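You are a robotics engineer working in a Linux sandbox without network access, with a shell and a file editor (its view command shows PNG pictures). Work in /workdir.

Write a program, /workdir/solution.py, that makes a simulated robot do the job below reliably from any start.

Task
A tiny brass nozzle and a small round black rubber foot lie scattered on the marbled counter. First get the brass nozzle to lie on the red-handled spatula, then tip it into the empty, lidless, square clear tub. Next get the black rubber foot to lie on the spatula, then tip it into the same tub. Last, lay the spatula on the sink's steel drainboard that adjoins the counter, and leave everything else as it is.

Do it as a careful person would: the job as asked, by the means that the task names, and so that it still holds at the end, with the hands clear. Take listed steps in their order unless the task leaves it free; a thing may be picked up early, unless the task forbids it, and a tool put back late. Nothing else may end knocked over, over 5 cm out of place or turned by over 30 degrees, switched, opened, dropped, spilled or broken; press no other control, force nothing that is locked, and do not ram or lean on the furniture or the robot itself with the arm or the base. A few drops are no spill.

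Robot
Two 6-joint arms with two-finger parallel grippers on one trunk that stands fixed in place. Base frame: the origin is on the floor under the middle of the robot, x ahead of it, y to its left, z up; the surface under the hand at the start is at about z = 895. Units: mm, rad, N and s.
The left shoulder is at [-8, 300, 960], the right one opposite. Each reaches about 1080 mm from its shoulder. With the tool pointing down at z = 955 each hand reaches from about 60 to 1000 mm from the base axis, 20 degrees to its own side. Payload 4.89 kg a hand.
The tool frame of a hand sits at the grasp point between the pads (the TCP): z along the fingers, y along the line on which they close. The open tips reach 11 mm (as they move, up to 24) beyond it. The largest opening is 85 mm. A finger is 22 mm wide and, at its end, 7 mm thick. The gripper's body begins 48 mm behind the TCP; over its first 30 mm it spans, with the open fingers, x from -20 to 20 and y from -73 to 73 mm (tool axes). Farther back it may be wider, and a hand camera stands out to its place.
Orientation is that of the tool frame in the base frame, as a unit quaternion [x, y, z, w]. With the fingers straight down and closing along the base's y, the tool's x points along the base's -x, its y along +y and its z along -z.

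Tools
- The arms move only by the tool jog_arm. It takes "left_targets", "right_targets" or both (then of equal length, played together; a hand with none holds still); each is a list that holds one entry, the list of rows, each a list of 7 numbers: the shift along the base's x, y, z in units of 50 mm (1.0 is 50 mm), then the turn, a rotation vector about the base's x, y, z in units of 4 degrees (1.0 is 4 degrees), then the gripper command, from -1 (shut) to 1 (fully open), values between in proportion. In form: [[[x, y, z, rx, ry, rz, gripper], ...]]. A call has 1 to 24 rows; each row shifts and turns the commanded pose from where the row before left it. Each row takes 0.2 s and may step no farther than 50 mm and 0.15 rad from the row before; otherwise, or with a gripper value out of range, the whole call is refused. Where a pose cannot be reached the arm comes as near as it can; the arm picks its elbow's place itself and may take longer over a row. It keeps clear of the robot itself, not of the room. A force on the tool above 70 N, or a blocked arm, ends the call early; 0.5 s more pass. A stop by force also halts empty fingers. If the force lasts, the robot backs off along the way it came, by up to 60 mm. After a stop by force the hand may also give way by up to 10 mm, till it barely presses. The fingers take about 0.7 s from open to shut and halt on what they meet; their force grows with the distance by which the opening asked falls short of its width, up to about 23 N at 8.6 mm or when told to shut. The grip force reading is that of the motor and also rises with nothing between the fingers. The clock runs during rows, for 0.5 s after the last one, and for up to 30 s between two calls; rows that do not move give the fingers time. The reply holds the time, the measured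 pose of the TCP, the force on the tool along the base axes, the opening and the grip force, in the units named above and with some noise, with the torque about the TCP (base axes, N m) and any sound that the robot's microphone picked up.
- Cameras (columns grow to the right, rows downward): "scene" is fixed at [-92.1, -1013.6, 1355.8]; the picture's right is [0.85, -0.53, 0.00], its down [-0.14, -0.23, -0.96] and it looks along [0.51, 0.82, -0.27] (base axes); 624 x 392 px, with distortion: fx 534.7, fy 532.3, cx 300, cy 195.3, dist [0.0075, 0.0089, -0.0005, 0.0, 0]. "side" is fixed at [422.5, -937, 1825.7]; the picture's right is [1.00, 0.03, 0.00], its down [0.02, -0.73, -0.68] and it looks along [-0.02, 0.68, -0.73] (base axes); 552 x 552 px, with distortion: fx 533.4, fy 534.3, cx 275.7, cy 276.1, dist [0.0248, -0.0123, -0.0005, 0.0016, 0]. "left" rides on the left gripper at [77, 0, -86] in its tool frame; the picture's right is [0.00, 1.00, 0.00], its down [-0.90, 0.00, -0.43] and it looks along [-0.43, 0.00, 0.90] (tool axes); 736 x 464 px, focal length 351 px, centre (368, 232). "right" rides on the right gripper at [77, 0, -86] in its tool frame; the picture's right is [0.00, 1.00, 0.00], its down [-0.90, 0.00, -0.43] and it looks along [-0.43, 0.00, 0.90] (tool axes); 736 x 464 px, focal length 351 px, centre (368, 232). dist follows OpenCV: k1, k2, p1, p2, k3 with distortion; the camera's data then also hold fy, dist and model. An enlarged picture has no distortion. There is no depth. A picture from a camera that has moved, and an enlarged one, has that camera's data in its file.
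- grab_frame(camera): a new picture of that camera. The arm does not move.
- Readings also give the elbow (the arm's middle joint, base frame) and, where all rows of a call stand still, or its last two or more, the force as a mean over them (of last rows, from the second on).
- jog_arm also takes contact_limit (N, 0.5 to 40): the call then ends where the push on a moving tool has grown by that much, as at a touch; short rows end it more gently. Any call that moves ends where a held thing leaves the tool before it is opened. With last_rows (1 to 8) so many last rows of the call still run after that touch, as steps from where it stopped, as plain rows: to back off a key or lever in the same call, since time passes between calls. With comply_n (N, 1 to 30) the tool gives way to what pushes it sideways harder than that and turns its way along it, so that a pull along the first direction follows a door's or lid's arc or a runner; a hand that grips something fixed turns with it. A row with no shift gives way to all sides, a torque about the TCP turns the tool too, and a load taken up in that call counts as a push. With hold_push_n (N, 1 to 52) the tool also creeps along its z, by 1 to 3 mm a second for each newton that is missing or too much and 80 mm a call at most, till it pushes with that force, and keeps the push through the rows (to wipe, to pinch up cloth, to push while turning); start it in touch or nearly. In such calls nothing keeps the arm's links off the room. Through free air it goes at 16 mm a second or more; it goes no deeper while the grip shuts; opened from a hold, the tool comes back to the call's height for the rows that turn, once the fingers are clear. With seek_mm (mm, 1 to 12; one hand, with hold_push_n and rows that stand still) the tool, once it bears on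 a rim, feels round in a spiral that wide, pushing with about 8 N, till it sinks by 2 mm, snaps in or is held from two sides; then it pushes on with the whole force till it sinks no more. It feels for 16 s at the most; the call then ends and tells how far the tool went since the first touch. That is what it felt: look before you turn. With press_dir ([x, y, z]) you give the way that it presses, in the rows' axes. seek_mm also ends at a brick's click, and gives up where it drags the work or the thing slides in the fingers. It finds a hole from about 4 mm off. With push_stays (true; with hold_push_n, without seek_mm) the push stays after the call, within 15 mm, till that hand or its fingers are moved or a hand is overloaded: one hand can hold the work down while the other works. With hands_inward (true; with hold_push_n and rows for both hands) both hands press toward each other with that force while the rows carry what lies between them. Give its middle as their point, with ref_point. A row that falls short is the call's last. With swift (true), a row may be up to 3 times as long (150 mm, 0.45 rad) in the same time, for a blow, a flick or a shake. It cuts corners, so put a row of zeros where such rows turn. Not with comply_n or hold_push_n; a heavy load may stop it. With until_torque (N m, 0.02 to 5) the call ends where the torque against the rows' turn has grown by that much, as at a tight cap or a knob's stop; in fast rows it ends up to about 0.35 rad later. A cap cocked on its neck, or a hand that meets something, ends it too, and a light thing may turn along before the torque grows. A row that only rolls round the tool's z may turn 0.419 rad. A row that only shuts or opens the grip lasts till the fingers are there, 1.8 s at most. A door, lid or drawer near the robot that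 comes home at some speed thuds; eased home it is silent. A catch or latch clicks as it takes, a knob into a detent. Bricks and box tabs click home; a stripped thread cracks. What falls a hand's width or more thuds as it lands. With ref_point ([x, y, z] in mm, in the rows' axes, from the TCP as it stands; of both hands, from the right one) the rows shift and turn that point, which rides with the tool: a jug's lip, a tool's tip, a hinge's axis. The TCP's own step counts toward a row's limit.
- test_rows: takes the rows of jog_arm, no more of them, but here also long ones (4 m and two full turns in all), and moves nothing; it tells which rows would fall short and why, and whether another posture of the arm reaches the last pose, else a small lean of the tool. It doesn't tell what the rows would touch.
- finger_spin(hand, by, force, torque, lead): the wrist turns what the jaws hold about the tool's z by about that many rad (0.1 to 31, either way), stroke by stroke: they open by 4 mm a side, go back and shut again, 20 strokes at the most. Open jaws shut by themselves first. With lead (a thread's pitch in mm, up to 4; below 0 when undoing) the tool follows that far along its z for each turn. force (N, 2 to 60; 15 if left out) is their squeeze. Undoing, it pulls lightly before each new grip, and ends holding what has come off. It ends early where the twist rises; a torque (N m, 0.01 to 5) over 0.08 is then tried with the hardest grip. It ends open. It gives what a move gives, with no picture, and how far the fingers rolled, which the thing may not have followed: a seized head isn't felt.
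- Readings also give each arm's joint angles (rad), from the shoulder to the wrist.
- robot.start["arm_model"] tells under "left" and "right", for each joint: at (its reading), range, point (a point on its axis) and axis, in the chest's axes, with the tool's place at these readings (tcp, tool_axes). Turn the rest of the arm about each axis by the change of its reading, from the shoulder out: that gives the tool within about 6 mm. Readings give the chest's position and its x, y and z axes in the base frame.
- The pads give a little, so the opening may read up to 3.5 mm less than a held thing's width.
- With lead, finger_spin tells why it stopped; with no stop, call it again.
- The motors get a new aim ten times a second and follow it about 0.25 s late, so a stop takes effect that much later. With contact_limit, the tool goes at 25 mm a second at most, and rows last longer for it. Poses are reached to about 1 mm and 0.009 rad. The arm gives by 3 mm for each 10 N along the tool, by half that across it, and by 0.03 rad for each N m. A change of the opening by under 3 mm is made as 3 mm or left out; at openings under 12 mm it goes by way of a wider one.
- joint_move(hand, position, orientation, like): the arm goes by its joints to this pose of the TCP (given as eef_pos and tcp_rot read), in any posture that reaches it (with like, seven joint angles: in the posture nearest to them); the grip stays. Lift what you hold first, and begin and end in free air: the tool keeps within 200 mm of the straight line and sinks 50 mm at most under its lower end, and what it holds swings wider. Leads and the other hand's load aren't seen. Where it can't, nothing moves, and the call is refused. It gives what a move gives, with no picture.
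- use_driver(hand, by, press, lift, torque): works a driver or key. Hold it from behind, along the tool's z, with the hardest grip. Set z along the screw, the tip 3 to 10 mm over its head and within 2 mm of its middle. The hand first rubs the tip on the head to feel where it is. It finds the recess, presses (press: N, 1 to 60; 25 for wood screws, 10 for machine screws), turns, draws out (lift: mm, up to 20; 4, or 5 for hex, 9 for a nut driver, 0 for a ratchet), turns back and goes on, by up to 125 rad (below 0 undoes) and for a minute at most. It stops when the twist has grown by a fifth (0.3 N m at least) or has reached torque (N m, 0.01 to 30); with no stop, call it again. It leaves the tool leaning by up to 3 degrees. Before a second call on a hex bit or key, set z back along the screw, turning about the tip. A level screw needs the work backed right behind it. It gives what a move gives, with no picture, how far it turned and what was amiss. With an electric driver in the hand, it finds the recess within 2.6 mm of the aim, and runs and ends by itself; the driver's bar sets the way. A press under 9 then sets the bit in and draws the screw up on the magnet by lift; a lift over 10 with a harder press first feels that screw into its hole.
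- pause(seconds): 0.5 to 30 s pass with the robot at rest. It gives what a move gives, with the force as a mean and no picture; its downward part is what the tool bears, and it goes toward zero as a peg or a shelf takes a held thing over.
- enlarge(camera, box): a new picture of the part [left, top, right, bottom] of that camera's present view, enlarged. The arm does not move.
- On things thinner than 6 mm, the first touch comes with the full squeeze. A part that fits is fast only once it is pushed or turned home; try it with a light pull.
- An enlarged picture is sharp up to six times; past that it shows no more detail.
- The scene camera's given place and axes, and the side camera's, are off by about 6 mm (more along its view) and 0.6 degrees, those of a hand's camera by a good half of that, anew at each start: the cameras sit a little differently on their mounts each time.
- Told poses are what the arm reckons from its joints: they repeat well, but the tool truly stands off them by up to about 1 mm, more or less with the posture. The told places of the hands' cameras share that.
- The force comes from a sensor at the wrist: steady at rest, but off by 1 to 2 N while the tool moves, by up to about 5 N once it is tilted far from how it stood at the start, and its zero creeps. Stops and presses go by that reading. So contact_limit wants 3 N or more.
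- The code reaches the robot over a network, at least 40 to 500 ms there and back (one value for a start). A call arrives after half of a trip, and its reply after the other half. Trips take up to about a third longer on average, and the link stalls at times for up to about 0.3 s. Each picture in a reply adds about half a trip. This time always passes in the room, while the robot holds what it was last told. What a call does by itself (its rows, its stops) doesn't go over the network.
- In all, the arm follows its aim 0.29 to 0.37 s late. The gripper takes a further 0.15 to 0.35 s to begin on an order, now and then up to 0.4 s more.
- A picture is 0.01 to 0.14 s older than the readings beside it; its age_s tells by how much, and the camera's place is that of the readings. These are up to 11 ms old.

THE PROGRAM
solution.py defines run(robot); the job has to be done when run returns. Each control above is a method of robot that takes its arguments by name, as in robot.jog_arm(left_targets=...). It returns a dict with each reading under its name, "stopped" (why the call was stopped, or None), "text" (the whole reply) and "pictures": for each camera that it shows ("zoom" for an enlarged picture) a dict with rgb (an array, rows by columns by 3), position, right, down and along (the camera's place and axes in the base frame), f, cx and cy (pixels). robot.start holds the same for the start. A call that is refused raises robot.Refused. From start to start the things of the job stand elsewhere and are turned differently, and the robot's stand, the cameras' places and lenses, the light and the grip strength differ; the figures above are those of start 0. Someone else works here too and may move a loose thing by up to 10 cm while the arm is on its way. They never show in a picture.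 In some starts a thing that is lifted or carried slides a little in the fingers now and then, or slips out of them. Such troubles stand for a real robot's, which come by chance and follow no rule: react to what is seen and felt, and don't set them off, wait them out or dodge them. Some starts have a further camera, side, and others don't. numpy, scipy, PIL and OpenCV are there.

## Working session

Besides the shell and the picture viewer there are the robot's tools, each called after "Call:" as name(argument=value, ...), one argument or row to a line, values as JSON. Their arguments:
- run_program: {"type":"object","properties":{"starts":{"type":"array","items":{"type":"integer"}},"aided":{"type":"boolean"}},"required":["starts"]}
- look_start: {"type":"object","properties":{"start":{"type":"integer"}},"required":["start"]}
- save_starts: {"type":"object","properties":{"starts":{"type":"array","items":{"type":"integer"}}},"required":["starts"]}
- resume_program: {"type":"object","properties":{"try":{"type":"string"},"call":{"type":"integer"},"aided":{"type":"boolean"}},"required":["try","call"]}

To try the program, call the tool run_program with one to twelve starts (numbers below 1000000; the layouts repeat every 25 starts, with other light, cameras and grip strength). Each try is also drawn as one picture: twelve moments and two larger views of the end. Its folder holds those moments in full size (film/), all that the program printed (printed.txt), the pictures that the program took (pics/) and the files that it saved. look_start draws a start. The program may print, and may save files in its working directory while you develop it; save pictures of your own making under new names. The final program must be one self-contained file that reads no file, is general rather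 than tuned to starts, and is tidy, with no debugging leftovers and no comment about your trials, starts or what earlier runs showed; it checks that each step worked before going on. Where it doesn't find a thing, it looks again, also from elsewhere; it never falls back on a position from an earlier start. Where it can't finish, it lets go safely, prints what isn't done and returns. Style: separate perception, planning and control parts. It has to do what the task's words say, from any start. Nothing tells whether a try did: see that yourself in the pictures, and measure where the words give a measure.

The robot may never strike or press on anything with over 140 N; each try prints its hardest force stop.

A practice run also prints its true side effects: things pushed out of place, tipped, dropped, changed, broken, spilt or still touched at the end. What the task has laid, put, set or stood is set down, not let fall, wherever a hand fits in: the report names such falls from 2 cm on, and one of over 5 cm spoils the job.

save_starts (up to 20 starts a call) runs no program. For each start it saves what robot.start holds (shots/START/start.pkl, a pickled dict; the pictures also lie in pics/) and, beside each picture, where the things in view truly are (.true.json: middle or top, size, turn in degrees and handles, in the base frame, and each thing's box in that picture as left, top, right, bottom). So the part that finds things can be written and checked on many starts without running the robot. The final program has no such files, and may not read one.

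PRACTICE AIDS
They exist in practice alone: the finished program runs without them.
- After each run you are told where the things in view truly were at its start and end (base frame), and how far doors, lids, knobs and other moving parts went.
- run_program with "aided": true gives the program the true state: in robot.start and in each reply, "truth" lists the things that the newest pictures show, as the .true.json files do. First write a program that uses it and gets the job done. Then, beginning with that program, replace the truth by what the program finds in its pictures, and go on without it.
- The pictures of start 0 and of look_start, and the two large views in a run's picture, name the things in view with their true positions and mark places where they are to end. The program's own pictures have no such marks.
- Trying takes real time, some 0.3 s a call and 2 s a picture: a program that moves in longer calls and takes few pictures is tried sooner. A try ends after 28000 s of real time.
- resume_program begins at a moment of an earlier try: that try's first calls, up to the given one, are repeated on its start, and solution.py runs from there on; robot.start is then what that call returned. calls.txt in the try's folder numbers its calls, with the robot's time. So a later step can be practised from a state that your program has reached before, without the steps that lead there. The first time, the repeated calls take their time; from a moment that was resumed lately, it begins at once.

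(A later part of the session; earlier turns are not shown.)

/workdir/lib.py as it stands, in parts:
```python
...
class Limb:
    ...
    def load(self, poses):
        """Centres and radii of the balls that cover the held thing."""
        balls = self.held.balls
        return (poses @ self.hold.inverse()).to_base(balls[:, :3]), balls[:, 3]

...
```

```bash
cd /workdir && cat src/p4_plan.py
```

```text
# =============================================================================
# Planning
# =============================================================================

FINGERS_DOWN = np.diag([-1.0, 1.0, -1.0])
ARM_BASE = np.array([60.0, -420.0, 960.0])
UPPER_ARM, FOREARM, WRIST_OFFSET, WRIST_LINK, HAND_LENGTH = 425.0, 392.0, 134.0, 100.0, 242.0
SHOULDER_BULGE, LONGEST_SPAN, SHORTEST_SPAN, ROLL_LIMIT = 211.0, 808.0, 140.0, 3.03

# Fittings on the wall behind the counter: how far they may stand out from the
# backsplash, and between which heights over the counter.
FAUCET = (72.0, 295.0, 425.0)
SHELF = (350.0, 700.0, 2000.0)
SINK_SPLASHBACK = (60.0, -50.0, 425.0)
CLUTTER_HEIGHT = 200.0

MARGIN = 10.0
LOW_HOVER, HIGH_HOVER, CARRY_GAP = 32.0, 150.0, 35.0
STEEPEST_TIP, SPOUT_LOWEST = 0.95, 50.0


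def fingertip_reach(opening):
    """How far the fingertips stand out beyond the TCP."""
    return np.interp(opening, [17, 30, 50, 70, 85], [24.0, 23.5, 20.9, 16.3, 10.9])


def hand_pose(state):
    """The pose for a hand's state: its place, its heading and the level way its wrist leans.

    The heading is the way from the camera to the fingers.
    """
    state = np.asarray(state, float)
    lean = np.stack([-state[..., 5], state[..., 4], np.zeros(state.shape[:-1])], axis=-1)
    return Pose(state[..., :3], turned(lean) @ turned(state[..., 3:4] * UP) @ FINGERS_DOWN)


def pitched(place, heading, pitch):
    """A hand's pose with its wrist leaning along its heading."""
    turn = turned(np.multiply.outer(pitch, [0.0, 1.0, 0.0])) @ FINGERS_DOWN
    return Pose.level(place, heading) @ Pose(np.zeros(3), turn)


def spaced(states, step, turn):
    """States along these corners at no more than the given steps; each corner comes twice."""
    legs = []
    for first, last in zip(states, states[1:]):
        change = last - first
        turning = abs(change[3]) + np.linalg.norm(change[4:])
        count = int(np.ceil(max(np.linalg.norm(change[:3]) / step, turning / turn) - 0.01))
        if count:
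            legs.append(np.linspace(first, last, count + 1))
    return np.concatenate(legs) if legs else np.array(states[-1:])


def gap(centres, radii, other_centres, other_radii):
    """The least distance between a stack of sets of balls and one other set."""
    if not len(other_radii):
        return np.full(centres.shape[:-2], np.inf)
    squares = ((centres ** 2).sum(axis=-1)[..., None] + (other_centres ** 2).sum(axis=-1)
               - 2 * centres @ other_centres.T)
    return (np.sqrt(np.maximum(squares, 0)) - radii[:, None] - other_radii).min(axis=(-2, -1))


def box_distance(level, upright):
    """Distance to a body from the level and the upright distance to its faces."""
    return (np.hypot(np.maximum(level, 0), np.maximum(upright, 0))
            + np.minimum(np.maximum(level, upright), 0))


class Posture:
    """How an arm stands, elbow up, with its hand at these poses."""

    def __init__(self, side, poses):
        inward = 1.0 if side == "right" else -1.0
        base = ARM_BASE * [1, inward, 1]
        wrist = poses.backed(HAND_LENGTH).place - base
        radius = np.maximum(level_distance(wrist, 0.0), WRIST_OFFSET)
        self.swing = (np.arctan2(wrist[..., 1], wrist[..., 0])
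                      - inward * np.arcsin(WRIST_OFFSET / radius))
        out, across = unit(self.swing), unit(self.swing + np.pi / 2)
        link = np.cross(poses.axes[..., 2], across)
        link /= np.linalg.norm(link, axis=-1, keepdims=True)
        self.roll = np.arctan2((poses.axes[..., 1] * link).sum(axis=-1),
                               -(poses.axes[..., 0] * link).sum(axis=-1))
        bend = wrist - WRIST_LINK * link
        forearm_end = bend - inward * WRIST_OFFSET * across
        span = np.linalg.norm(forearm_end, axis=-1)
        cosine = (UPPER_ARM ** 2 + span ** 2 - FOREARM ** 2) / (2 * UPPER_ARM * span)
        rise = (np.arctan2(forearm_end[..., 2], (forearm_end * out).sum(axis=-1))
                + np.arccos(np.clip(cosine, -1, 1)))[..., None]
        elbow = UPPER_ARM * (np.cos(rise) * out + np.sin(rise) * UP)
        shoulder = inward * WRIST_OFFSET * across

        links = [bend, (bend + forearm_end) / 2, shoulder + elbow, shoulder + elbow / 2]
        links += [forearm_end + share * (elbow - forearm_end) for share in np.linspace(0, 1, 6)]
        self.centres = base + np.stack(links, axis=-2)
        self.radii = np.array([55.0, 50, 70, 65, 58, 50, 50, 50, 55, 70])
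        self.shoulder_front = base[0] + SHOULDER_BULGE * np.sin(np.maximum(-inward * self.swing, 0))
        self.slack = np.minimum(np.minimum(LONGEST_SPAN - span, span - SHORTEST_SPAN),
                                200.0 * (ROLL_LIMIT - np.abs(self.roll)))


@dataclass
class Limb:
    """An arm with its hand; `hold` is the hand's pose in the frame of the `held` thing."""
    side: str
    pose: Pose = None
    opening: float = FULLY_OPEN
    held: Thing = None
    hold: Pose = None

    def state(self, pose):
        """The hand's state at this pose, with the heading that the wrist can roll to."""
        wrist = -pose.axes[:, 2]
        lean = wrist[:2] / np.sinc(np.arccos(np.clip(wrist[2], -1, 1)) / np.pi)
        upright = turned([lean[1], -lean[0], 0]) @ pose.axes
        posture = Posture(self.side, pose)
        natural = posture.swing - posture.roll
        heading = natural + wrap(np.arctan2(-upright[1, 0], -upright[0, 0]) - natural)
        return np.r_[pose.place, heading, lean]

    def turning(self, poses):
        """How far the wrist has to roll to get to these poses."""
        return np.abs(Posture(self.side, poses).roll - Posture(self.side, self.pose).roll)

    def load(self, poses):
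        """Centres and radii of the balls that cover the held thing."""
        balls = self.held.balls
        return (poses @ self.hold.inverse()).to_base(balls[:, :3]), balls[:, 3]

    def balls(self, poses):
        """Centres and radii of the balls that cover the arm, the hand and its load."""
        tip, half = fingertip_reach(self.opening), self.opening / 2
        body = [(0, 0, -255, 50), (0, 0, -210, 42), (0, 0, -170, 45), (0, 0, -130, 45),
                (0, 0, -90, 45), (80, 0, -92, 25), (-42, 0, -120, 25)]
        finger = [(0, half + 4, tip - 10, 12), (0, half + 9, tip - 32, 14),
                  (0, 26 + 0.55 * half, -35, 20), (0, 39 + 0.25 * half, -62, 25)]
        hand = np.vstack([body, finger, np.multiply(finger, [1, -1, 1, 1])])
        arm = Posture(self.side, poses)
        sets = [(poses.to_base(hand[:, :3]), hand[:, 3]), (arm.centres, arm.radii)]
        centres, radii = zip(*sets, *([self.load(poses)] if self.held else []))
        return np.concatenate(centres, axis=-2), np.concatenate(radii)


def camera_pixel(hand, point):
    """Where a point shows in the picture of a hand at this pose, or these poses."""
    seen = ((hand.inverse() @ Pose(point, np.eye(3))).place - CAMERA_PLACE) @ CAMERA_AXES.T
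    return CAMERA_CENTRE + CAMERA_F * seen[..., :2] / seen[..., 2:]


def zoom_box(hand, tub):
    """The part of the hand camera's picture that shows the tub and the counter round it."""
    middle = tub.place + TUB_HEIGHT / 2 * UP
    centre = camera_pixel(hand, middle)
    half = CAMERA_F * np.array([270.0, 190.0]) / np.linalg.norm(hand.to_base(CAMERA_PLACE) - middle)
    corners = np.clip([centre - half, centre + half], 0, 2 * CAMERA_CENTRE)
    return [int(value) for value in corners.ravel()]


def grasps_on(thing, level_only=False):
    """Hand poses in the thing's frame with the open fingertips on the ground, and their costs."""
    if thing is SPATULA and level_only:
        along, heading, pitch, roll = combinations((-10, 10, 30), (0,), (0,), (0,))
    elif thing is SPATULA:
        along, heading, pitch, roll = combinations(
            (-10, 15, 40, 62, -40), (0, np.pi), (0, 0.2, -0.2, 0.42, -0.42), (0, 0.17, -0.17))
    else:
        along, heading, pitch, roll = combinations(
            (0,), np.radians(np.arange(0, 360, 30)), (0, 0.15, -0.15, 0.32, -0.32), (0,))
    lean = pitch[:, None] * unit(heading) + roll[:, None] * unit(heading + np.pi / 2)
    poses = hand_pose(np.c_[along, np.zeros((len(along), 2)), heading, lean[:, :2]])
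    corner = np.abs(poses.axes[:, 2, :2]) @ [11.0, thing.opening / 2 + 7.0]
    costs = np.abs(along + 10) / 80 + 3.0 * np.abs(pitch) + 8.0 * np.abs(roll)
    return poses.backed(fingertip_reach(thing.opening)).raised(corner), costs


def cheapest(costs, clearances, what):
    """The index of the best choice among those that keep clear of everything."""
    totals = np.where(clearances >= MARGIN, costs + np.maximum(35.0 - clearances, 0) / 30, np.inf)
    if not np.isfinite(totals.min()):
        raise Setback(f"there is no room {what}")
    return int(totals.argmin())


class Planner:
    """Chooses poses and paths that keep the arms clear of the room and of each other."""

    def __init__(self, world, right, left):
        self.world, self.right, self.left = world, right, left

    def to_fixtures(self, points):
        counter = self.world.counter
        to_wall, height = counter.back - points[..., 0], points[..., 2] - counter.z

        def to_fitting(depth, bottom, top):
            return box_distance(to_wall - depth, np.maximum(bottom - height, height - top))

        to_splashback = np.maximum(to_fitting(*SINK_SPLASHBACK), counter.left - points[..., 1])
        to_clutter = box_distance(counter.to_clutter(points), height - CLUTTER_HEIGHT)
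        return np.min([to_wall, to_fitting(*FAUCET), to_fitting(*SHELF), to_splashback,
                       to_clutter], axis=0)

    def beside_tub(self, points):
        """Level distance from the tub's lip, negative over the tub."""
        return rounded_distance(self.world.tub.to_own(points), TUB_LIP)

    def to_tub(self, points):
        """Distance to the tub's walls, from outside or inside."""
        own = self.world.tub.to_own(points)
        over_rim = own[..., 2] - TUB_HEIGHT
        taper = np.minimum(over_rim, 0) * (TUB_OPENING - TUB_FLOOR)[0] / TUB_HEIGHT
        within = taper - rounded_distance(own, TUB_OPENING)
        return box_distance(np.maximum(rounded_distance(own, TUB_LIP), within), over_rim)

    def loose_balls(self, ignored=()):
        lying = [np.c_[pose.to_base(thing.balls[:, :3]), thing.balls[:, 3]]
                 for thing, pose in self.world.poses.items()
                 if pose is not None and thing not in ignored]
        balls = np.vstack(lying + [np.zeros((0, 4))])
        return balls[:, :3], balls[:, 3]

    def clearance(self, limb, poses, ignored=()):
        """How much room the limb has at these poses, the limits of its joints included."""
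        other = self.left if limb.side == "right" else self.right
        centres, radii = limb.balls(poses)
        posture = Posture(limb.side, poses)
        to_room = np.minimum(self.to_fixtures(centres), self.to_tub(centres)) - radii
        return np.min([to_room.min(axis=-1), posture.slack,
                       self.world.counter.front - posture.shoulder_front,
                       gap(centres, radii, *other.balls(other.pose)) - 20.0,
                       gap(centres, radii, *self.loose_balls(ignored))], axis=0)

    def route(self, limb, goal):
        """The corners of a way to the goal: back along the fingers, across, and in again."""
        counter = self.world.counter
        lowest = counter.z + fingertip_reach(0) + CARRY_GAP
        ends = [(pose, limb.state(pose)) for pose in (limb.pose, goal)]
        heights = {max(pose.place[2], lowest) for pose, _ in ends} | {lowest + TUB_HEIGHT - 10}
        vias = combinations(counter.back - np.array([200, 350, 500]),
                            counter.left - np.arange(30, 700, 150)).T

        def lifted(pose, state, height):
            distance = max(height - pose.place[2], 0.0) / -pose.axes[2, 2]
            return np.r_[pose.backed(distance).place, state[3:]]

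        options = []
        rises, falls = (np.unique([lifted(*end, height) for height in heights], axis=0)
                        for end in ends)
        for rise, fall, via in itertools.product(rises, falls, [None, *vias]):
            midway = np.r_[max(rise[2], fall[2]), (rise[3:] + fall[3:]) / 2]
            detour = [] if via is None else [np.r_[via, midway]]
            corners = [ends[0][1], rise, *detour, fall, ends[1][1]]
            poses = hand_pose(spaced(corners, 12.0, 0.07))
            options.append((self._path_cost(limb, poses), corners, poses))
        for _, corners, poses in sorted(options, key=lambda option: option[0]):
            room = self.clearance(limb, poses)
            if room.min() >= min(MARGIN, room[0], room[-1]) - 2.0:
                return corners
        raise Setback(f"there is no clear way for the {limb.side} hand")

    def _path_cost(self, limb, poses):
        """Short ways are best.  An empty hand keeps high; a load keeps low and off the tub."""
        world = self.world
        centres, radii = limb.balls(poses)
        low = centres[..., 2] - radii < world.counter.z + TUB_HEIGHT + 5
        costs = 1.0 + 4.0 * (low & (self.beside_tub(centres) - radii < 70)).any(axis=-1)
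        if limb.held:
            load, _ = limb.load(poses)
            costs += (load[..., 2].min(axis=-1) - world.drainboard.z) / 80
            costs += 30.0 * (self.beside_tub(load).min(axis=-1) < 25)
            costs += 10.0 * (load[:, -1, 0] < world.counter.front + 40)
        else:
            costs += 3.0 * low.any(axis=-1)
        return costs.sum()

    def grasp_room(self, thing, grasps):
        """Clearance of the right hand just over these grasps, and down at them."""
        hand = Limb("right")
        return np.minimum(self.clearance(hand, grasps.backed(LOW_HOVER), [thing]),
                          self.clearance(replace(hand, opening=thing.opening), grasps,
                                         [thing, SPATULA] if self._rides(thing) else [thing]))

    def _rides(self, thing):
        return thing is not SPATULA and self.world.on_blade(self.world.poses[thing].place)

    def grasp(self, thing, level_only=False):
        """The pose at which the right hand's fingertips touch the ground beside the thing."""
        grasps, costs = grasps_on(thing, level_only)
        grasps = self.world.poses[thing] @ grasps
        costs = costs + 0.15 * self.right.turning(grasps)
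        return grasps[cheapest(costs, self.grasp_room(thing, grasps), f"to take the {thing.name}")]

    def vantage(self, thing):
        """A pose from which the right camera sees the thing well."""
        pose = self.world.poses[thing]
        if thing is not SPATULA and self.world.in_tub(pose.place):
            return self._vantage_over_tub()
        grasps, costs = grasps_on(thing)
        grasps = pose @ grasps
        hovers = grasps.backed(HIGH_HOVER)
        costs = costs + 0.15 * self.right.turning(hovers) + (self.grasp_room(thing, grasps) < MARGIN)
        if thing is SPATULA:
            costs += 0.6 * (hovers.axes[:, :, 0] @ pose.axes[:, 0] > 0)
        room = self.clearance(self.right, hovers)
        return hovers[cheapest(costs, room, f"to look at the {thing.name}")]

    def _vantage_over_tub(self):
        tub, aside = self.world.tub, np.arange(-120, 121, 30)
        x, y, heading, pitch = combinations(aside, aside, np.radians(np.arange(0, 360, 45)),
                                            (-0.15, 0.0, 0.2, 0.45))
        cameras = tub.place + np.c_[x, y, np.full_like(x, 340.0)]
        poses = pitched(cameras, heading, pitch) @ Pose(-CAMERA_PLACE, np.eye(3))
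        off_centre = np.abs(camera_pixel(poses, tub.place) - CAMERA_CENTRE * [1, 0.65]).max(axis=-1)
        costs = np.hypot(x, y) / 50 + (off_centre / 90) ** 2 + 0.15 * self.right.turning(poses)
        return poses[cheapest(costs, self.clearance(self.right, poses), "to look into the tub")]

    def handiness(self, spatulas):
        """Room to spare for loading spatulas at these poses and for lifting them level."""
        counter = self.world.counter
        load = (spatulas @ Pose(LOAD_POINT, np.eye(3))).place
        grasp = spatulas @ grasps_on(SPATULA, level_only=True)[0][0]
        ends = spatulas.to_base(SPATULA.balls[:, :3])
        return np.min([self.clearance(Limb("right"), grasp.backed(LOW_HOVER), [SPATULA]),
                       counter.inside(load) - 55.0, counter.back - 140.0 - load[..., 0],
                       counter.inside(grasp.place), self.beside_tub(load) - 65.0,
                       self.beside_tub(ends).min(axis=-1) - 15.0], axis=0)

    def _laying_room(self, hands):
        """Clearance of the right hand as it sets its load down at these poses and opens."""
        limb = replace(self.right, opening=self.right.held.opening)
        return np.minimum(self.clearance(limb, hands), self.clearance(limb, hands.raised(CARRY_GAP)))

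    def free_spot(self):
        """The right hand's pose for setting its load down on the open counter."""
        counter, limb = self.world.counter, self.right
        x, y, heading = combinations(np.arange(counter.front + 90, counter.back - 120, 40),
                                     np.arange(counter.left - 70, counter.left - 700, -40),
                                     np.radians(np.arange(0, 360, 30)))
        spots = Pose.level(np.c_[x, y, np.full_like(x, counter.z)], heading)
        hands = spots @ limb.hold
        centres, radii = limb.load(hands)
        apart = np.minimum(gap(centres, radii, *self.loose_balls()),
                           self.beside_tub(centres).min(axis=-1))
        room = np.min([self._laying_room(hands), counter.inside(centres).min(axis=-1) - 15,
                       apart - 25], axis=0)
        if limb.held is SPATULA:
            room = np.minimum(room, self.handiness(spots) - 10)
        costs = (level_distance(hands.place, limb.pose.place) / 250 + 0.3 * limb.turning(hands)
                 + np.maximum(90 - apart, 0) / 40)
        return hands[cheapest(costs, room, f"to set the {limb.held.name} down")]

    def blade_spot(self):
        """The right hand's pose for setting its part on the blade."""
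        load = self.world.poses[SPATULA].to_base(LOAD_POINT)
        hands = Pose.level(load, np.radians(np.arange(0, 360, 15))) @ self.right.hold
        limb = replace(self.right, opening=self.right.held.opening)
        room = self.clearance(limb, hands, [SPATULA])
        return hands[cheapest(0.3 * limb.turning(hands), room, "over the blade")]

    def drainboard_spot(self):
        """The right hand's pose for laying the spatula well within the drainboard."""
        board, limb = self.world.drainboard, self.right
        cells = board.grid.cells(board.z)[::12, ::12].reshape(-1, 3)
        cells = cells[board.inside(cells) > 50]
        headings = np.radians(np.arange(0, 360, 20))
        hands = Pose.level(np.repeat(cells, len(headings), axis=0),
                           np.tile(headings, len(cells))) @ limb.hold
        within = board.inside(limb.load(hands)[0]).min(axis=-1)
        room = np.min([self._laying_room(hands), within - 15,
                       self.clearance(limb, hands.raised(DRAINBOARD_DEPTH + CARRY_GAP))], axis=0)
        costs = (np.maximum(90 - within, 0) / 30 + 0.15 * limb.turning(hands)
                 + level_distance(hands.place, limb.pose.place) / 1000)
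        return hands[cheapest(costs, room, "on the drainboard")]

    def tipping(self):
        """The right hand's states from holding the blade level over the tub to tipping it in.

        The blade dips toward its tip; where the wall is in the hand's way, it
        dips to one side.
        """
        limb, tub = self.right, self.world.tub
        headings, slews = combinations(np.radians(np.arange(0, 360, 15)),
                                       np.radians([0, 30, -30, 60, -60, 85, -85]))
        level = self._tipped(headings, slews, 0.0, TUB_HEIGHT + 35.0)
        steep = self._tipped(headings, slews, STEEPEST_TIP, TUB_HEIGHT + 15.0)
        room = np.minimum(self.clearance(limb, level), self.clearance(limb, steep))
        approach = level_distance(level.place, limb.pose.place)
        costs = (1.2 * np.abs(slews) + approach / 250 + 0.3 * limb.turning(level)
                 + np.maximum(35 - room, 0) / 20)

        angles = np.linspace(0, STEEPEST_TIP, 12)
        heights = np.arange(TUB_HEIGHT + 35.0, SPOUT_LOWEST, -3.0)
        for choice in (index for index in np.argsort(costs) if room[index] >= MARGIN):
            poses = self._tipped(headings[choice], slews[choice], angles[:, None], heights)
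            clear = np.logical_and.accumulate(self.clearance(limb, poses) >= MARGIN, axis=1)
            if clear[:, 0].all():
                lowest = clear.sum(axis=1) - 1
                states = [limb.state(poses[step, low]) for step, low in enumerate(lowest)]
                if np.abs(np.diff(states, axis=0)[:, 3]).max() < 0.5:
                    return [limb.state(poses[0, 0])] + states
        raise Setback("there is no room to tip the spatula")

    def _tipped(self, heading, slew, angle, height):
        """Hand poses with the blade turned down by `angle` toward `heading + slew`.

        It turns about the point of its edge where the part leaves; that is held
        at `height` over the counter, a little past the tub's middle.
        """
        with np.errstate(divide="ignore"):
            run = np.minimum((BLADE_TIP - LOAD_POINT[0]) / np.cos(slew),
                             BLADE_WIDTH / 2 / np.abs(np.sin(slew)))
        spout = LOAD_POINT + np.asarray(run)[..., None] * unit(slew)
        past = np.asarray(15.0 * np.cos(slew) - 10.0 * np.abs(np.sin(slew)))[..., None]
        target = self.world.tub.place + past * unit(heading + slew) + np.multiply.outer(height, UP)
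        dip = turned(np.asarray(angle)[..., None] * unit(heading + slew + np.pi / 2))
        return Pose(target, dip) @ Pose.level(np.zeros(3), heading) @ Pose(-spout, np.eye(3)) \
            @ self.right.hold

    def watch_posts(self, tipping):
        """Poses, best first, from which the left camera sees the tub and is not in the way."""
        tub = self.world.tub
        places = combinations(self.world.counter.back - np.array([160, 260, 360, 460]),
                              np.arange(-250, 400, 70), tub.place[2] + np.array([260, 310])).T
        way = tub.place + TUB_HEIGHT * UP - places
        slant = np.arctan2(level_distance(way, 0.0) + 77.0, 86.0 - way[:, 2])
        poses = pitched(places, np.arctan2(way[:, 1], way[:, 0]), -np.clip(slant - 0.45, 0, 0.6))

        swept, radii = self.right.balls(hand_pose(tipping[::3]))
        apart = gap(*self.left.balls(poses), swept.reshape(-1, 3), np.tile(radii, len(swept)))
        room = np.minimum(self.clearance(self.left, poses) - 10, apart - 50)

        cameras = poses.to_base(CAMERA_PLACE[None])
        lines = tub.to_base(LIP_OUTLINE[::4]) - cameras
        lines /= np.linalg.norm(lines, axis=-1, keepdims=True)
        misses = np.linalg.norm(np.cross(lines[:, :, None], (swept[0] - cameras)[:, None]), axis=-1)
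        costs = slant + 1.5 * (misses < radii).any(axis=-1).mean(axis=-1)
        return [poses[index] for index in np.argsort(costs) if room[index] >= MARGIN]
```

```bash
cd /workdir && cat src/p5_control.py src/p6_job.py
```

```text
# =============================================================================
# Control
# =============================================================================

ROWS_PER_CALL, ROW_SHIFT, ROW_TURN = 24, 50.0, np.radians(4.0)
FREE_PACE, CARRY_PACE, TIP_PACE = (45.0, 0.14), (24.0, 0.1), (12.0, 0.05)
TOUCH_FORCE, TIP_FORCE = 3.0, 10.0
EMPTY_WIDTH = 4.0


class Link:
    """The robot, and the newest readings of both arms."""

    def __init__(self, robot):
        self.robot = robot
        self.limbs = {side: Limb(side) for side in ("right", "left")}
        self._note(robot.start)

    def call(self, tool, **arguments):
        try:
            reply = getattr(self.robot, tool)(**arguments)
        except self.robot.Refused as refusal:
            raise Setback(f"{tool} was refused: {refusal}") from refusal
        if "right_eef_pos" in reply:
            self._note(reply)
        return reply

    def _note(self, reply):
        for side, limb in self.limbs.items():
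            axes = Rotation.from_quat(reply[f"{side}_tcp_rot"]).as_matrix()
            limb.pose = Pose(reply[f"{side}_eef_pos"], axes)
            limb.opening = reply[f"{side}_gripper_width"]


class Hand:
    """Moves one arm, works its fingers and takes its pictures."""

    def __init__(self, link, side):
        self.link, self.limb = link, link.limbs[side]
        self.asked_opening = FULLY_OPEN

    def look(self, mount, box=None):
        side = self.limb.side
        if box is None:
            picture = self.link.call("grab_frame", camera=side)["pictures"][side]
        else:
            picture = self.link.call("enlarge", camera=side, box=box)["pictures"]["zoom"]
        return View(picture, side, self.limb.pose.axes, mount)

    def _play(self, poses, **limits):
        """Pass through the poses, one a row; tells why that was stopped, if it was."""
        limb = self.limb
        places = np.vstack([limb.pose.place, poses.place])
        axes = np.concatenate([limb.pose.axes[None], poses.axes])
        turns = Rotation.from_matrix(axes[1:] @ np.swapaxes(axes[:-1], 1, 2)).as_rotvec()
        grip = np.full(len(turns), 2 * self.asked_opening / FULLY_OPEN - 1)
        rows = np.c_[np.diff(places, axis=0) / ROW_SHIFT, turns / ROW_TURN, grip].tolist()
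        for first in range(0, len(rows), ROWS_PER_CALL):
            targets = {f"{limb.side}_targets": [rows[first:first + ROWS_PER_CALL]]}
            stopped = self.link.call("jog_arm", **targets, **limits)["stopped"]
            if limb.held and limb.opening < EMPTY_WIDTH:
                raise Setback(f"the {limb.held.name} slipped out of the fingers")
            if stopped:
                return stopped
        return None

    def follow(self, corners, pace=None, **limits):
        """Go straight from each of these states to the next."""
        pace = pace or (CARRY_PACE if self.limb.held else FREE_PACE)
        poses = hand_pose(spaced(corners, *pace))
        stopped = self._play(poses[1:] if len(poses.place) > 1 else poses, **limits)
        if stopped:
            raise Setback(stopped)
        if np.linalg.norm(self.limb.pose.place - poses.place[-1]) > 8.0:
            raise Setback(f"the {self.limb.side} hand fell short of its goal")

    def go(self, pose):
        self.follow([self.limb.state(self.limb.pose), self.limb.state(pose)])

    def sweep(self, states):
        """Pass gently through these close states without halting, and stop at any knock."""
        dense = spaced([self.limb.state(self.limb.pose), *states], *TIP_PACE)
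        moving = np.abs(np.diff(dense, axis=0)).max(axis=1) > 0
        stopped = self._play(hand_pose(dense[1:][moving]), contact_limit=TIP_FORCE)
        if stopped:
            raise Setback(stopped)

    def open_to(self, opening):
        self.asked_opening = opening
        self._play(self.limb.pose[None])

    def touch(self, pose, way, early, late):
        """Go along `way` until something is felt, at most `late` beyond the pose.

        The last `early` mm before the pose are crept.  Tells how far short of
        the pose the touch came, or None if there was none.
        """
        ahead = (pose.place - self.limb.pose.place) @ way
        distances = np.r_[np.arange(ahead, early, -3.0), np.arange(min(early, ahead), -late, -1.0)]
        if not self._play(pose.shifted(-distances[:, None] * way), contact_limit=TOUCH_FORCE):
            return None
        return (pose.place - self.limb.pose.place) @ way

    def pinch(self, thing, pose, grasp):
        """Feel for the ground beside the thing, which lies at `pose`, and take it."""
        self.asked_opening = thing.opening
        short = self.touch(grasp, grasp.axes[:, 2], early=5.0, late=5.0) or 0.0
        if short > 5.5:
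            raise Setback(f"the fingers met something above the {thing.name}")
        grasp, pose = grasp.backed(short), pose.raised(short)
        growth = fingertip_reach(0) - fingertip_reach(thing.opening)
        self.go(grasp.backed(6.0))
        for height, narrowest, widest in thing.pinches:
            self.go(grasp.backed(height + growth))
            self.open_to(0.0)
            if narrowest < self.limb.opening < widest:
                self.limb.held, self.limb.hold = thing, pose.inverse() @ self.limb.pose
                return
            self.open_to(thing.opening)
        raise Setback(f"the fingers missed the {thing.name}")

    def set_down(self, pose, early=7.0, late=14.0):
        """Lower the held thing till it bears, and let go; tells where it was left."""
        if self.touch(pose, -UP, early, late) is None:
            raise Setback(f"nothing was felt under the {self.limb.held.name}")
        left_at = self.limb.pose @ self.limb.hold.inverse()
        self.release()
        return Pose.level(left_at.place, left_at.heading)

    def release(self):
        """Open the fingers, draw them back, and open them fully."""
        opening = self.limb.held.opening if self.limb.held else max(self.limb.opening, 40.0)
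        self.limb.held = self.limb.hold = None
        self.open_to(min(opening, FULLY_OPEN))
        self.go(self.limb.pose.backed(LOW_HOVER))
        self.open_to(FULLY_OPEN)


# =============================================================================
# The job
# =============================================================================

def post(x, y, height, heading, pitch):
    """A pose high over the counter; the angles are in degrees."""
    return pitched([x, y, NOMINAL_COUNTER_Z + height], np.radians(heading), np.radians(pitch))


RIGHT_POSTS = [post(420, -540, 335, 0, 5), post(380, -300, 335, 0, 5), post(360, -60, 335, 0, 5),
               post(470, 110, 305, 90, 10), post(600, -10, 305, 0, 0), post(640, -290, 305, 0, 0),
               post(610, -590, 305, 0, 0), post(520, -520, 305, -90, 25),
               post(550, -210, 305, -90, 25)]
MORE_POSTS = [post(480, -400, 260, -40, 10), post(560, -330, 260, 50, 10),
              post(420, -150, 260, 40, 15), post(560, -60, 260, -50, 10),
              post(450, 200, 260, 45, 0)]
LEFT_POSTS = [post(480, -40, 305, -70, -15), post(450, 330, 335, 0, 5)]
LEFT_REST = post(380, 520, 405, 0, 0)

MOST_STEPS = 14


class Job:
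    """Does the task step by step, and before each step looks at how things stand."""

    def __init__(self, robot):
        self.link = Link(robot)
        self.right, self.left = Hand(self.link, "right"), Hand(self.link, "left")
        self.world = self.planner = None
        self.spatula_laid = False

    def survey(self):
        """Look the counter over from above, and from more places if that is not enough."""
        unknown, pictures = np.zeros(6), self.link.robot.start["pictures"]
        views = [View(pictures[side], side, limb.pose.axes, unknown)
                 for side, limb in self.link.limbs.items()]

        def visit(hand, posts):
            for pose in posts:
                hand.go(pose)
                views.append(hand.look(unknown))

        visit(self.right, RIGHT_POSTS[:1])
        visit(self.left, LEFT_POSTS)
        self.left.go(LEFT_REST)
        visit(self.right, RIGHT_POSTS[1:])
        try:
            self.world = World(views)
        except Setback:
            visit(self.right, MORE_POSTS)
            self.world = World(views)
        self.planner = Planner(self.world, self.right.limb, self.left.limb)

    def travel(self, hand, goal):
        hand.follow(self.planner.route(hand.limb, goal))

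    def look(self):
        view = self.right.look(self.world.mounts["right"])
        self.world.watch_tub(view)
        return view

    def search(self, thing):
        """Look for a lost thing from one post after another, the nearest first."""
        here, views = self.right.limb.pose.place, []
        for posts in (RIGHT_POSTS, MORE_POSTS):
            for pose in sorted(posts, key=lambda pose: level_distance(pose.place, here)):
                if self.planner.clearance(self.right.limb, pose) >= 0:
                    self.travel(self.right, pose)
                    views.append(self.look())
                    found = self.world.search(thing, views) if len(views) > 1 else None
                    if found is not None:
                        return found
        raise Setback(f"the {thing.name} is nowhere to be seen")

    def seek(self, thing):
        """Where the thing lies now, from a close look."""
        poses = self.world.poses
        for _ in range(4):
            if poses[thing] is None:
                poses[thing] = self.search(thing)
            expected = poses[thing]
            self.travel(self.right, self.planner.vantage(thing))
            poses[thing] = self.world.sight(thing, self.look())
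            if is_near(expected, poses[thing], 60.0, 0.5):
                return poses[thing]
        raise Setback(f"the {thing.name} can't be made out")

    def pick(self, thing, level_only=False):
        """Take the thing, if a last look from just above shows it still in its place."""
        poses, grasp = self.world.poses, self.planner.grasp(thing, level_only)
        self.travel(self.right, grasp.backed(LOW_HOVER))
        seen = self.world.sight(thing, self.look())
        if not is_near(poses[thing], seen, 8.0, 0.1):
            raise Setback(f"the {thing.name} is not where it was")
        self.right.pinch(thing, seen, seen @ poses[thing].inverse() @ grasp)
        poses[thing] = None

    def put(self, hand_pose_there, **tolerances):
        thing = self.right.limb.held
        self.travel(self.right, hand_pose_there.raised(CARRY_GAP))
        self.world.poses[thing] = self.right.set_down(hand_pose_there, **tolerances)

    def check_tub(self, tipping):
        """Make sure with the left camera that the tub is under the blade."""
        right, mount = self.right.limb, self.world.mounts["left"]
        for pose in self.planner.watch_posts(tipping)[:10:3]:
            self.travel(self.left, pose)
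            view = self.left.look(mount, zoom_box(self.left.limb.pose, self.world.tub))
            view.hide(*right.balls(right.pose))
            if self.world.watch_tub(view):
                return
        raise Setback("the tub can't be made out")

    def tip(self, part):
        """Carry the loaded spatula over the tub, tip it, and lay it down again."""
        self.pick(SPATULA, level_only=True)
        self.world.poses[part] = None
        for _ in range(3):
            tub, tipping = self.world.tub, self.planner.tipping()
            self.travel(self.right, hand_pose(tipping[0]))
            self.check_tub(tipping)
            if self.world.tub is tub:
                break
            self.travel(self.left, LEFT_REST)
        else:
            raise Setback("the tub does not stay in its place")
        self.right.sweep(tipping[1:])
        self.link.call("pause", seconds=1.0)
        self.world.poses[part] = Pose.level(tub.place, 0.0)
        self.right.follow(tipping[::-1][::3] + tipping[:1])
        self.travel(self.left, LEFT_REST)
        self.put(self.planner.free_spot())

    def advance(self, part):
        """Take the next step in getting the part into the tub; true once it is seen there."""
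        if self.world.in_tub(self.seek(part).place):
            return True
        spatula = self.seek(SPATULA)
        if self.planner.handiness(spatula) < MARGIN:
            self.pick(SPATULA)
            self.put(self.planner.free_spot())
        elif self.world.on_blade(self.world.poses[part].place, margin=11.0):
            self.tip(part)
        else:
            self.pick(part)
            self.put(self.planner.blade_spot())
        return False

    def put_spatula_away(self):
        """Take the next step in laying the spatula on the drainboard; true once it is seen there."""
        outline = self.seek(SPATULA).to_base(SPATULA.balls[:, :3])
        if self.spatula_laid and self.world.drainboard.inside(outline).min() > 0:
            return True
        self.spatula_laid = False
        self.pick(SPATULA)
        self.put(self.planner.drainboard_spot(), early=12.0, late=20.0)
        self.spatula_laid = True
        return False

    def recover(self):
        """Get both hands empty, open and out of the way."""
        right = self.right.limb
        if right.held and right.opening < EMPTY_WIDTH:
            below = right.pose @ right.hold.inverse()
            self.world.poses[right.held] = Pose.level(
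                at_height(below.place, self.world.ground(below.place)), below.heading)
            right.held = right.hold = None
        if level_distance(self.left.limb.pose.place, LEFT_REST.place) > 20:
            self.travel(self.left, LEFT_REST)
        if right.held:
            self.put(self.planner.free_spot())
        elif self.right.asked_opening < FULLY_OPEN:
            self.right.release()

    def persist(self, step, *arguments):
        """Repeat the step until it tells that its work is done."""
        troubled = False
        for _ in range(MOST_STEPS):
            try:
                if troubled:
                    self.recover()
                troubled = False
                if step(*arguments):
                    return
            except Setback as setback:
                print(f"Looking again: {setback}.")
                troubled = True
        raise Setback("too many attempts")

    def give_up(self):
        """Set down what is held, straight below if no better place can be reached."""
        limb = self.right.limb
        try:
            if self.planner:
                self.recover()
        except Setback:
            if limb.held:
                self.right.set_down(limb.pose, early=0.0, late=250.0)


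def run(robot):
    job = Job(robot)
    steps = [("look the counter over", job.survey),
             ("tip the brass nozzle into the tub", lambda: job.persist(job.advance, NOZZLE)),
             ("tip the rubber foot into the tub", lambda: job.persist(job.advance, FOOT)),
             ("lay the spatula on the drainboard", lambda: job.persist(job.put_spatula_away))]
    for index, (_, step) in enumerate(steps):
        try:
            step()
        except Setback as setback:
            print(f"Not done ({setback}): " + "; ".join(name for name, _ in steps[index:]) + ".")
            job.give_up()
            return
    print("Both parts are in the tub and the spatula lies on the drainboard.")
```

```bash
cd /workdir && cat src/dev_tail.py t_plan.py dbg.py dev.py t_world.py summ.py mont.py; ls runs | tail -30; ls pics | tail; nproc
```

```text
# ---- development logging only ----
_plain_run = run
def run(robot):
    import pickle, time, traceback
    np.set_printoptions(suppress=True, precision=1, linewidth=250)
    log = open('log.txt', 'w'); last = {}; n = [0]; views = []; clock = [0.0]
    short = {'spray jet': 'N', 'rubber foot': 'F', 'rubber spatula': 'S', 'small clear tub': 'T'}
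    def truth(r):
        out = []
        for t in r.get('truth') or []:
            k = short.get(t['name'])
            if k:
                v = np.r_[t['centre'], t['yaw'], t.get('tilt', 0)]
                if k not in last or np.abs(v - last[k]).max() > 0.9:
                    out.append(f"{k}{v.round().astype(int)}"); last[k] = v
        return ' '.join(out)
    print('start', truth(robot.start), file=log)
    call = Link.call
    def logged(self, tool, **a):
        r = call(self, tool, **a); n[0] += 1
        side = 'left' if 'left_targets' in a or a.get('camera') == 'left' else 'right'
        l = self.limbs[side]; s = l.state(l.pose); clock[0] = r.get('clock', clock[0])
        rows = len((a.get(side + '_targets') or [[]])[0])
        print(f"  #{n[0]} {clock[0]:.1f} {tool[:4]} {side[0]}{rows} {s[:3]} {np.degrees(s[3:]).round().astype(int)} w{l.opening} F{r.get(side + '_ft_force', '')} M{r.get(side + '_wrist_torque', '')} {(r.get('stopped') or '')[:150]} | {truth(r)} {'SOUND ' + str([x for x in r['text'].splitlines() if 'sound' in x.lower() or 'heard' in x.lower()]) if 'sound' in r['text'].lower() or 'heard' in r['text'].lower() else ''}", file=log, flush=True)
        return r
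    Link.call = logged
    look = Hand.look
    def looked(self, mount, box=None):
        v = look(self, mount, box)
        p = {k: x for k, x in v.picture.items() if k != 'rgb'}
        p.update(png=cv2.imencode('.png', v.picture['rgb'])[1], hand=v.side, tcp=(self.limb.pose.place, v.tool_axes), name=n[0], mount=mount, truth=dict(last), other=(self.link.limbs['right'].pose.place, self.link.limbs['right'].pose.axes))
        views.append(p); return v
    Hand.look = looked
    def fmt(x):
        if isinstance(x, Pose): return f"{x.place} {np.degrees(x.heading):.1f}"
        if isinstance(x, Thing): return x.name
        return '' if isinstance(x, (View, list)) else str(x)
    def trace(cls, name):
        f = getattr(cls, name)
        def g(self, *a, **k):
            if cls is Job: print(name, *map(fmt, a), file=log)
            try: r = f(self, *a, **k)
            except Setback as e:
                print(f' {name} SETBACK', e, file=log); raise
            if cls is not Job: print(f' {name}', *[fmt(x) for x in a if isinstance(x, Thing)], '->', fmt(r), fmt(self.tub) if name == 'watch_tub' and r else '', file=log)
            return r
        setattr(cls, name, g)
    for name in ('seek', 'search', 'pick', 'put', 'tip', 'check_tub', 'recover'): trace(Job, name)
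    for name in ('sight', 'search', 'watch_tub'): trace(World, name)
    trace(Hand, 'touch')
    try: _plain_run(robot)
    except Exception:
        traceback.print_exc(); traceback.print_exc(file=log)
    pickle.dump({'views': views, 'start_truth': robot.start.get('truth') or []}, open('survey.pkl', 'wb'))
import pickle,glob,json,copy,time,sys
import numpy as np
np.set_printoptions(suppress=True,precision=0,linewidth=200)
from lib import *
import dbg
W=pickle.load(open('tmp/worlds.pkl','rb'))
def layout(s):
    T={}
    for f in glob.glob(f'shots/{s}/pics/*.true.json'):
        for x in json.load(open(f))['things']: T[x['name']]=x
    w=copy.copy(W[round((T['clean side drainboard']['centre'][1]-442)/50) if 'centre' in T['clean side drainboard'] else round((list(T['clean side drainboard'].values())[1][1]-442)/50)])
    z=w.counter.z; P=lambda n:Pose.level(at_height(T[n]['centre'],z),np.radians(T[n]['yaw']))
    w.tub=P('small clear tub'); w.poses={NOZZLE:P('spray jet'),FOOT:P('rubber foot'),SPATULA:P('rubber spatula')@Pose([-38.5,0,0],np.eye(3))}
    return w
def walk(w,verbose=False):
    R=Limb('right',RIGHT_POSTS[-1]); L=Limb('left',LEFT_REST); pl=Planner(w,R,L); log=[]
    def st(p): s=R.state(p); return np.r_[s[:3],np.degrees(s[3:])]
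    def travel(limb,goal):
        c=pl.route(limb,goal); limb.pose=goal
        if verbose: print('     route',limb.side,[np.r_[x[:3],np.degrees(x[3:])] for x in c[1:]])
        return c
    def pick(t,lv=False):
        g=pl.grasp(t,lv); travel(R,g.backed(LOW_HOVER)); R.pose=g; R.held=t; R.hold=w.poses[t].inverse()@g.backed(t.pinches[0][0]); w.poses[t]=None; R.opening=16
        s=st(g)
        if np.abs(s[4:]).max()>1: log.append(f'lean({t.name[:8]} {s[4:]})')
    def put(h):
        travel(R,h.raised(CARRY_GAP)); p=h@R.hold.inverse(); w.poses[R.held]=Pose.level(p.place,p.heading); R.held=None; R.opening=85; R.pose=h.backed(LOW_HOVER); return p
    for part in (NOZZLE,FOOT):
        travel(R,pl.vantage(part)); travel(R,pl.vantage(SPATULA))
        if pl.handiness(w.poses[SPATULA])<MARGIN:
            pick(SPATULA); p=put(pl.free_spot()); log.append(f'stage{p.place[:2]}{np.degrees(p.heading):.0f}')
            assert pl.handiness(w.poses[SPATULA])>=MARGIN
        pick(part); put(pl.blade_spot()); travel(R,pl.vantage(part)); travel(R,pl.vantage(SPATULA))
        pick(SPATULA,True); w.poses[part]=None
        tp=pl.tipping(); travel(R,hand_pose(tp[0])); posts=pl.watch_posts(tp); travel(L,posts[0])
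        tip=(hand_pose(np.array(tp))@R.hold.inverse()).to_base(LOAD_POINT[None])[:,0]
        log.append(f'tip h{np.degrees(tp[0][3]):.0f} end{np.degrees(tp[-1][4:])} z{tip[[1,5,8,-1],2]-w.counter.z} L{posts[0].place}')
        w.poses[part]=Pose.level(w.tub.place,0.0); travel(L,LEFT_REST); p=put(pl.free_spot()); travel(R,pl.vantage(part))
    travel(R,pl.vantage(SPATULA)); pick(SPATULA); p=put(pl.drainboard_spot()); log.append(f'board{p.to_base([38.5,0,0])[:2]}{np.degrees(p.heading):.0f}'); travel(R,pl.vantage(SPATULA))
    return log
if __name__=='__main__':
  for s in map(int,sys.argv[1:]) if len(sys.argv)>1 else range(25):
    t0=time.time()
    try: print(s,*walk(layout(s),len(sys.argv)==2),round(time.time()-t0,1))
    except Setback as e:
        import traceback; print(s,'FAIL',e,[l.line for l in traceback.extract_tb(e.__traceback__)][1][:80])
from lib import *
def why(pl,limb,pose,ignored=()):
    other = pl.left if limb.side == "right" else pl.right
    c,r=limb.balls(pose); P=Posture(limb.side,pose)
    f=pl.to_fixtures(c)-r; t=pl.to_tub(c)-r
    return f"fix {f.min():.0f}(#{f.argmin()} {c[f.argmin()].round()}) tub {t.min():.0f}(#{t.argmin()}) slack {P.slack:.0f} roll {P.roll:.2f} sh {pl.world.counter.front-P.shoulder_front:.0f} other {gap(c,r,*other.balls(other.pose))-20:.0f} loose {gap(c,r,*pl.loose_balls(ignored)):.0f}"
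_route=Planner.route
def route(self,limb,goal):
    try: return _route(self,limb,goal)
    except Setback:
        a,b=limb.state(limb.pose),limb.state(goal); f=lambda s:np.r_[s[:3],np.degrees(s[3:])].round()
        print('  from',f(a),why(self,limb,limb.pose)); print('  to',f(b),why(self,limb,goal))
        h=max(a[2],b[2]); cs=[a,np.r_[a[:2],h,a[3:]],np.r_[b[:2],h,b[3:]],b]; st=spaced(cs,12,.07); ps=hand_pose(st); room=self.clearance(limb,ps); k=room.argmin()
        print('  worst',f(st[k]),why(self,limb,ps[k])); raise
Planner.route=route
import pickle, glob, numpy as np, cv2
from mont import mont
np.set_printoptions(suppress=True,precision=1,linewidth=200)
def load(path):
    d=pickle.load(open(path,'rb'))
    for v in d['views']: v['rgb']=cv2.imdecode(v.pop('png'),cv2.IMREAD_COLOR)
    d['T']={t['name']:t for t in d['start_truth']}
    d['V']={v['name']:v for v in d['views']}
    return d
def surveys(pat='runs/005_*'): 
    return sorted(glob.glob(pat+'/survey.pkl'),key=lambda p:int(p.split('start')[1].split('/')[0]))
import time,json
from dev import *
from lib import *
W={}
for path in surveys('runs/006_*'):
    d=load(path); t0=time.time()
    views=[View(v,v['hand'],v['tcp'][1],np.zeros(6)) for v in d['views']]
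    w=World(views); T=d['T']
    c=w.counter
    ins=w.drainboard._inside; cc=w.drainboard.grid.place(np.argwhere(ins>0))
    print(path.split('/')[1],'t',round(time.time()-t0,1),'front',c.front,'back',c.back,'left',c.left,'board',cc.min(0),cc.max(0))
    for th,n in((NOZZLE,'spray jet'),(FOOT,'rubber foot'),(SPATULA,'rubber spatula')):
        p=w.poses[th]; print('   ',n,None if p is None else (p.to_base([38.5*(th is SPATULA),0,0]),np.degrees(p.heading).round(1)),T[n]['centre'] if n in T else None,T[n]['yaw'] if n in T else None)
    w.poses={}; W[round((c.left-104)/50)]=w
pickle.dump(W,open('tmp/worlds.pkl','wb'))
import pickle, json, glob, sys
for s in sorted(int(p.split('/')[1]) for p in glob.glob('shots/*/start.pkl')):
    d=pickle.load(open(f'shots/{s}/start.pkl','rb'))
    T={}
    for f in glob.glob(f'shots/{s}/pics/*.true.json'):
        for x in json.load(open(f))['things']: T[x['name']]=x
    print(s,'L',d['left_eef_pos'],'R',d['right_eef_pos'],'chest',d['chest position'], list(d['pictures']), d['pictures']['right']['f'])
    for x in T.values(): print('     ',' '.join(str(v) for k,v in x.items() if k not in('box',)))
import sys, numpy as np
from PIL import Image, ImageDraw
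def mont(files,out,cols=3,scale=1.0,labels=None):
    ims=[Image.open(f).convert('RGB') if isinstance(f,str) else Image.fromarray(f) for f in files]
    w=int(max(i.width for i in ims)*scale);h=int(max(i.height for i in ims)*scale)
    rows=(len(ims)+cols-1)//cols
    M=Image.new('RGB',(w*cols,h*rows))
    for k,i in enumerate(ims):
        i=i.resize((int(i.width*scale),int(i.height*scale)),Image.LANCZOS)
        ImageDraw.Draw(i).text((3,3),str(labels[k] if labels else (files[k] if isinstance(files[k],str) else k))[-40:],fill=(0,255,0))
        M.paste(i,((k%cols)*w,(k//cols)*h))
    M.save(out)
if __name__=='__main__':
    mont(sys.argv[4:],sys.argv[1],int(sys.argv[2]),float(sys.argv[3]))
005_start10
005_start11
005_start13
005_start16
005_start17
005_start18
005_start2
005_start24
005_start4
005_start7
006_start19
006_start25
006_start36
006_start41
006_start43
006_start49
007_start0
007_start1
008_start10
008_start11
008_start12
008_start13
008_start2
008_start3
008_start4
008_start5
008_start6
008_start7
008_start8
008_start9
2
```

```bash
cd /workdir && for s in 13 7 11 2; do echo == $s; grep -n -i "block\|force" runs/008_start$s/log.txt | head -4 | cut -c1-330; done; grep -l "ware rack" -r shots/*/pics/*.true.json | head; python3 - <<'E'
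import json,glob
seen=set()
for f in glob.glob('shots/*/pics/*.true.json'):
    for x in json.load(open(f))['things']:
        if x['name'] not in seen: seen.add(x['name']); print(f,x)
E
```

```text
== 13
34:  #26 50.3 jog_ r10 [ 285.1 -181.3 1068.7] [-1  0  0] w85.1 F[0.4, 0.0, 0.0] M[0.01, 0.07, 0.0] stopped in row 10 (right hand): the arm was blocked (upper arm on something outside); the commanded pose is now the measured one |  
35: seek SETBACK stopped in row 10 (right hand): the arm was blocked (upper arm on something outside); the commanded pose is now the measured one
43:  #29 54.5 jog_ r4 [ 295.8 -181.4 1071. ] [12  0 -1] w85.1 F[-0.4, -0.3, 0.0] M[0.05, -0.04, 0.0] stopped in row 4 (right hand): the arm was blocked; the commanded pose is now the measured one |  
44: seek SETBACK stopped in row 4 (right hand): the arm was blocked; the commanded pose is now the measured one
== 7
43:  #30 66.4 jog_ r20 [ 298.5 -161.6  918.8] [-98   0   0] w34.3 F[0.0, 0.0, 1.0] M[0.02, 0.0, 0.01] stopped in row 20 (right hand): the force on the tool changed by as much as was asked; the commanded pose now lies on the row's line, as far along as  |  
50:  #35 79.7 jog_ r24 [ 332.7 -280.5  919.9] [-60  -1   0] w17.9 F[-0.4, 0.0, 0.8] M[0.07, -0.03, -0.01] stopped in row 22 (right hand): the force on the tool changed by as much as was asked; the commanded pose now lies on the row's line, as far along as  | S[ 328 -274  900  -60    0] 
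61:  #41 92.0 jog_ r7 [ 311.1 -228.3 1066.2] [-59   0  -1] w85.0 F[0.7, 0.3, 0.3] M[-0.04, 0.09, -0.01] stopped in row 7 (right hand): the arm was blocked; the commanded pose is now the measured one |  
62: seek SETBACK stopped in row 7 (right hand): the arm was blocked; the commanded pose is now the measured one
== 11
43:  #30 61.2 jog_ r20 [ 397.2 -254.5  918.6] [3 0 0] w33.6 F[0.7, -0.2, 0.6] M[0.03, 0.09, 0.01] stopped in row 17 (right hand): the force on the tool changed by as much as was asked; the commanded pose now lies on the row's line, as far along as  |  
50:  #35 72.8 jog_ r24 [ 427.1 -241.5  920.4] [30  0  0] w17.9 F[0.6, -0.8, 0.4] M[0.16, 0.03, 0.0] stopped in row 19 (right hand): the force on the tool changed by as much as was asked; the commanded pose now lies on the row's line, as far along as  | S[ 380 -268  900 -150    0] 
71:  #46 96.4 jog_ r20 [394.   -8.6 917.8] [-120    0    0] w38.0 F[0.3, -0.4, 0.6] M[0.05, 0.02, 0.0] stopped in row 17 (right hand): the force on the tool changed by as much as was asked; the commanded pose now lies on the row's line, as far along as  |  
77:  #50 105.0 jog_ r17 [ 311.8 -296.4  970.1] [-162    0   -1] w10.8 F[1.3, -0.1, 0.2] M[0.02, 0.15, 0.0] stopped in row 17 (right hand): the arm was blocked; the commanded pose is now the measured one | N[ 311 -296  947  115    0] 
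== 2
43:  #30 55.6 jog_ r19 [373.8 -96.5 917.7] [-120    0    0] w37.7 F[0.3, -0.4, 0.4] M[0.03, 0.04, -0.01] stopped in row 16 (right hand): the force on the tool changed by as much as was asked; the commanded pose now lies on the row's line, as far along as  |  
50:  #35 66.0 jog_ r24 [ 490.8 -200.6  936.9] [-135    0    0] w10.9 F[0.4, 0.3, 0.6] M[-0.04, 0.08, -0.01] stopped in row 19 (right hand): the force on the tool changed by as much as was asked; the commanded pose now lies on the row's line, as far along as  | N[ 492 -200  914   65    1] 
71:  #45 80.2 jog_ r20 [ 587.5 -110.7  917.8] [-137    0    0] w34.3 F[0.3, -0.1, 0.4] M[0.02, 0.04, -0.01] stopped in row 18 (right hand): the force on the tool changed by as much as was asked; the commanded pose now lies on the row's line, as far along as  |  
87:  #57 116.5 jog_ r24 [ 519.  -233.7  921.2] [-150    0    0] w18.0 F[0.4, -0.5, 1.5] M[-0.02, 0.24, 0.01] stopped in row 19 (right hand): the force on the tool changed by as much as was asked; the commanded pose now lies on the row's line, as far along as  | S[ 478 -257  900 -150    0] 
shots/3/pics/000_side.true.json {'name': 'spray jet', 'centre': [453.0, -30.0, 906.0], 'size': [18.0, 18.0, 22.0], 'yaw': -133.0, 'tilt': 0, 'foot_top_z': [895.0, 917.0], 'box': [323, 252, 330, 261]}
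shots/3/pics/000_side.true.json {'name': 'rubber spatula', 'centre': [650.0, -239.0, 899.0], 'size': [255.0, 52.0, 9.0], 'yaw': -29.0, 'tilt': 0, 'foot_top_z': [895.0, 904.0], 'box': [249, 177, 311, 220]}
shots/3/pics/000_side.true.json {'name': 'small clear tub', 'centre': [478.0, -459.0, 957.0], 'size': [164.0, 140.0, 125.0], 'yaw': -51.0, 'tilt': 0, 'foot_top_z': [895.0, 1020.0], 'box': [323, 122, 360, 181]}
shots/3/pics/000_side.true.json {'name': 'rubber foot', 'centre': [536.0, 45.0, 902.0], 'size': [28.0, 28.0, 14.0], 'yaw': -53.0, 'tilt': 0, 'foot_top_z': [895.0, 909.0], 'box': [285, 266, 295, 275]}
shots/3/pics/000_side.true.json {'name': 'clean side drainboard', 'top': [530.0, 442.0, 872.0], 'size': [420.0, 505.0], 'yaw': -180.0}
shots/3/pics/000_side.true.json {'name': 'capped wall faucet cold handle', 'centre': [794.0, -337.0, 1305.0], 'handles': [[810.0, -355.0, 1310.0]], 'moves': 'turns', 'axis': [0.0, 0.0, -1.0], 'pivot': [780.0, -320.0, 1300.0], 'now': 0.0, 'shut_open': [0.0, 90.0], 'box': [231, 36, 246, 60]}
shots/3/pics/000_side.true.json {'name': 'capped wall faucet hot handle', 'centre': [794.0, -103.0, 1305.0], 'handles': [[810.0, -85.0, 1310.0]], 'moves': 'turns', 'axis': [0.0, 0.0, 1.0], 'pivot': [780.0, -120.0, 1300.0], 'now': 0.0, 'shut_open': [0.0, 90.0], 'box': [186, 80, 219, 95]}
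```

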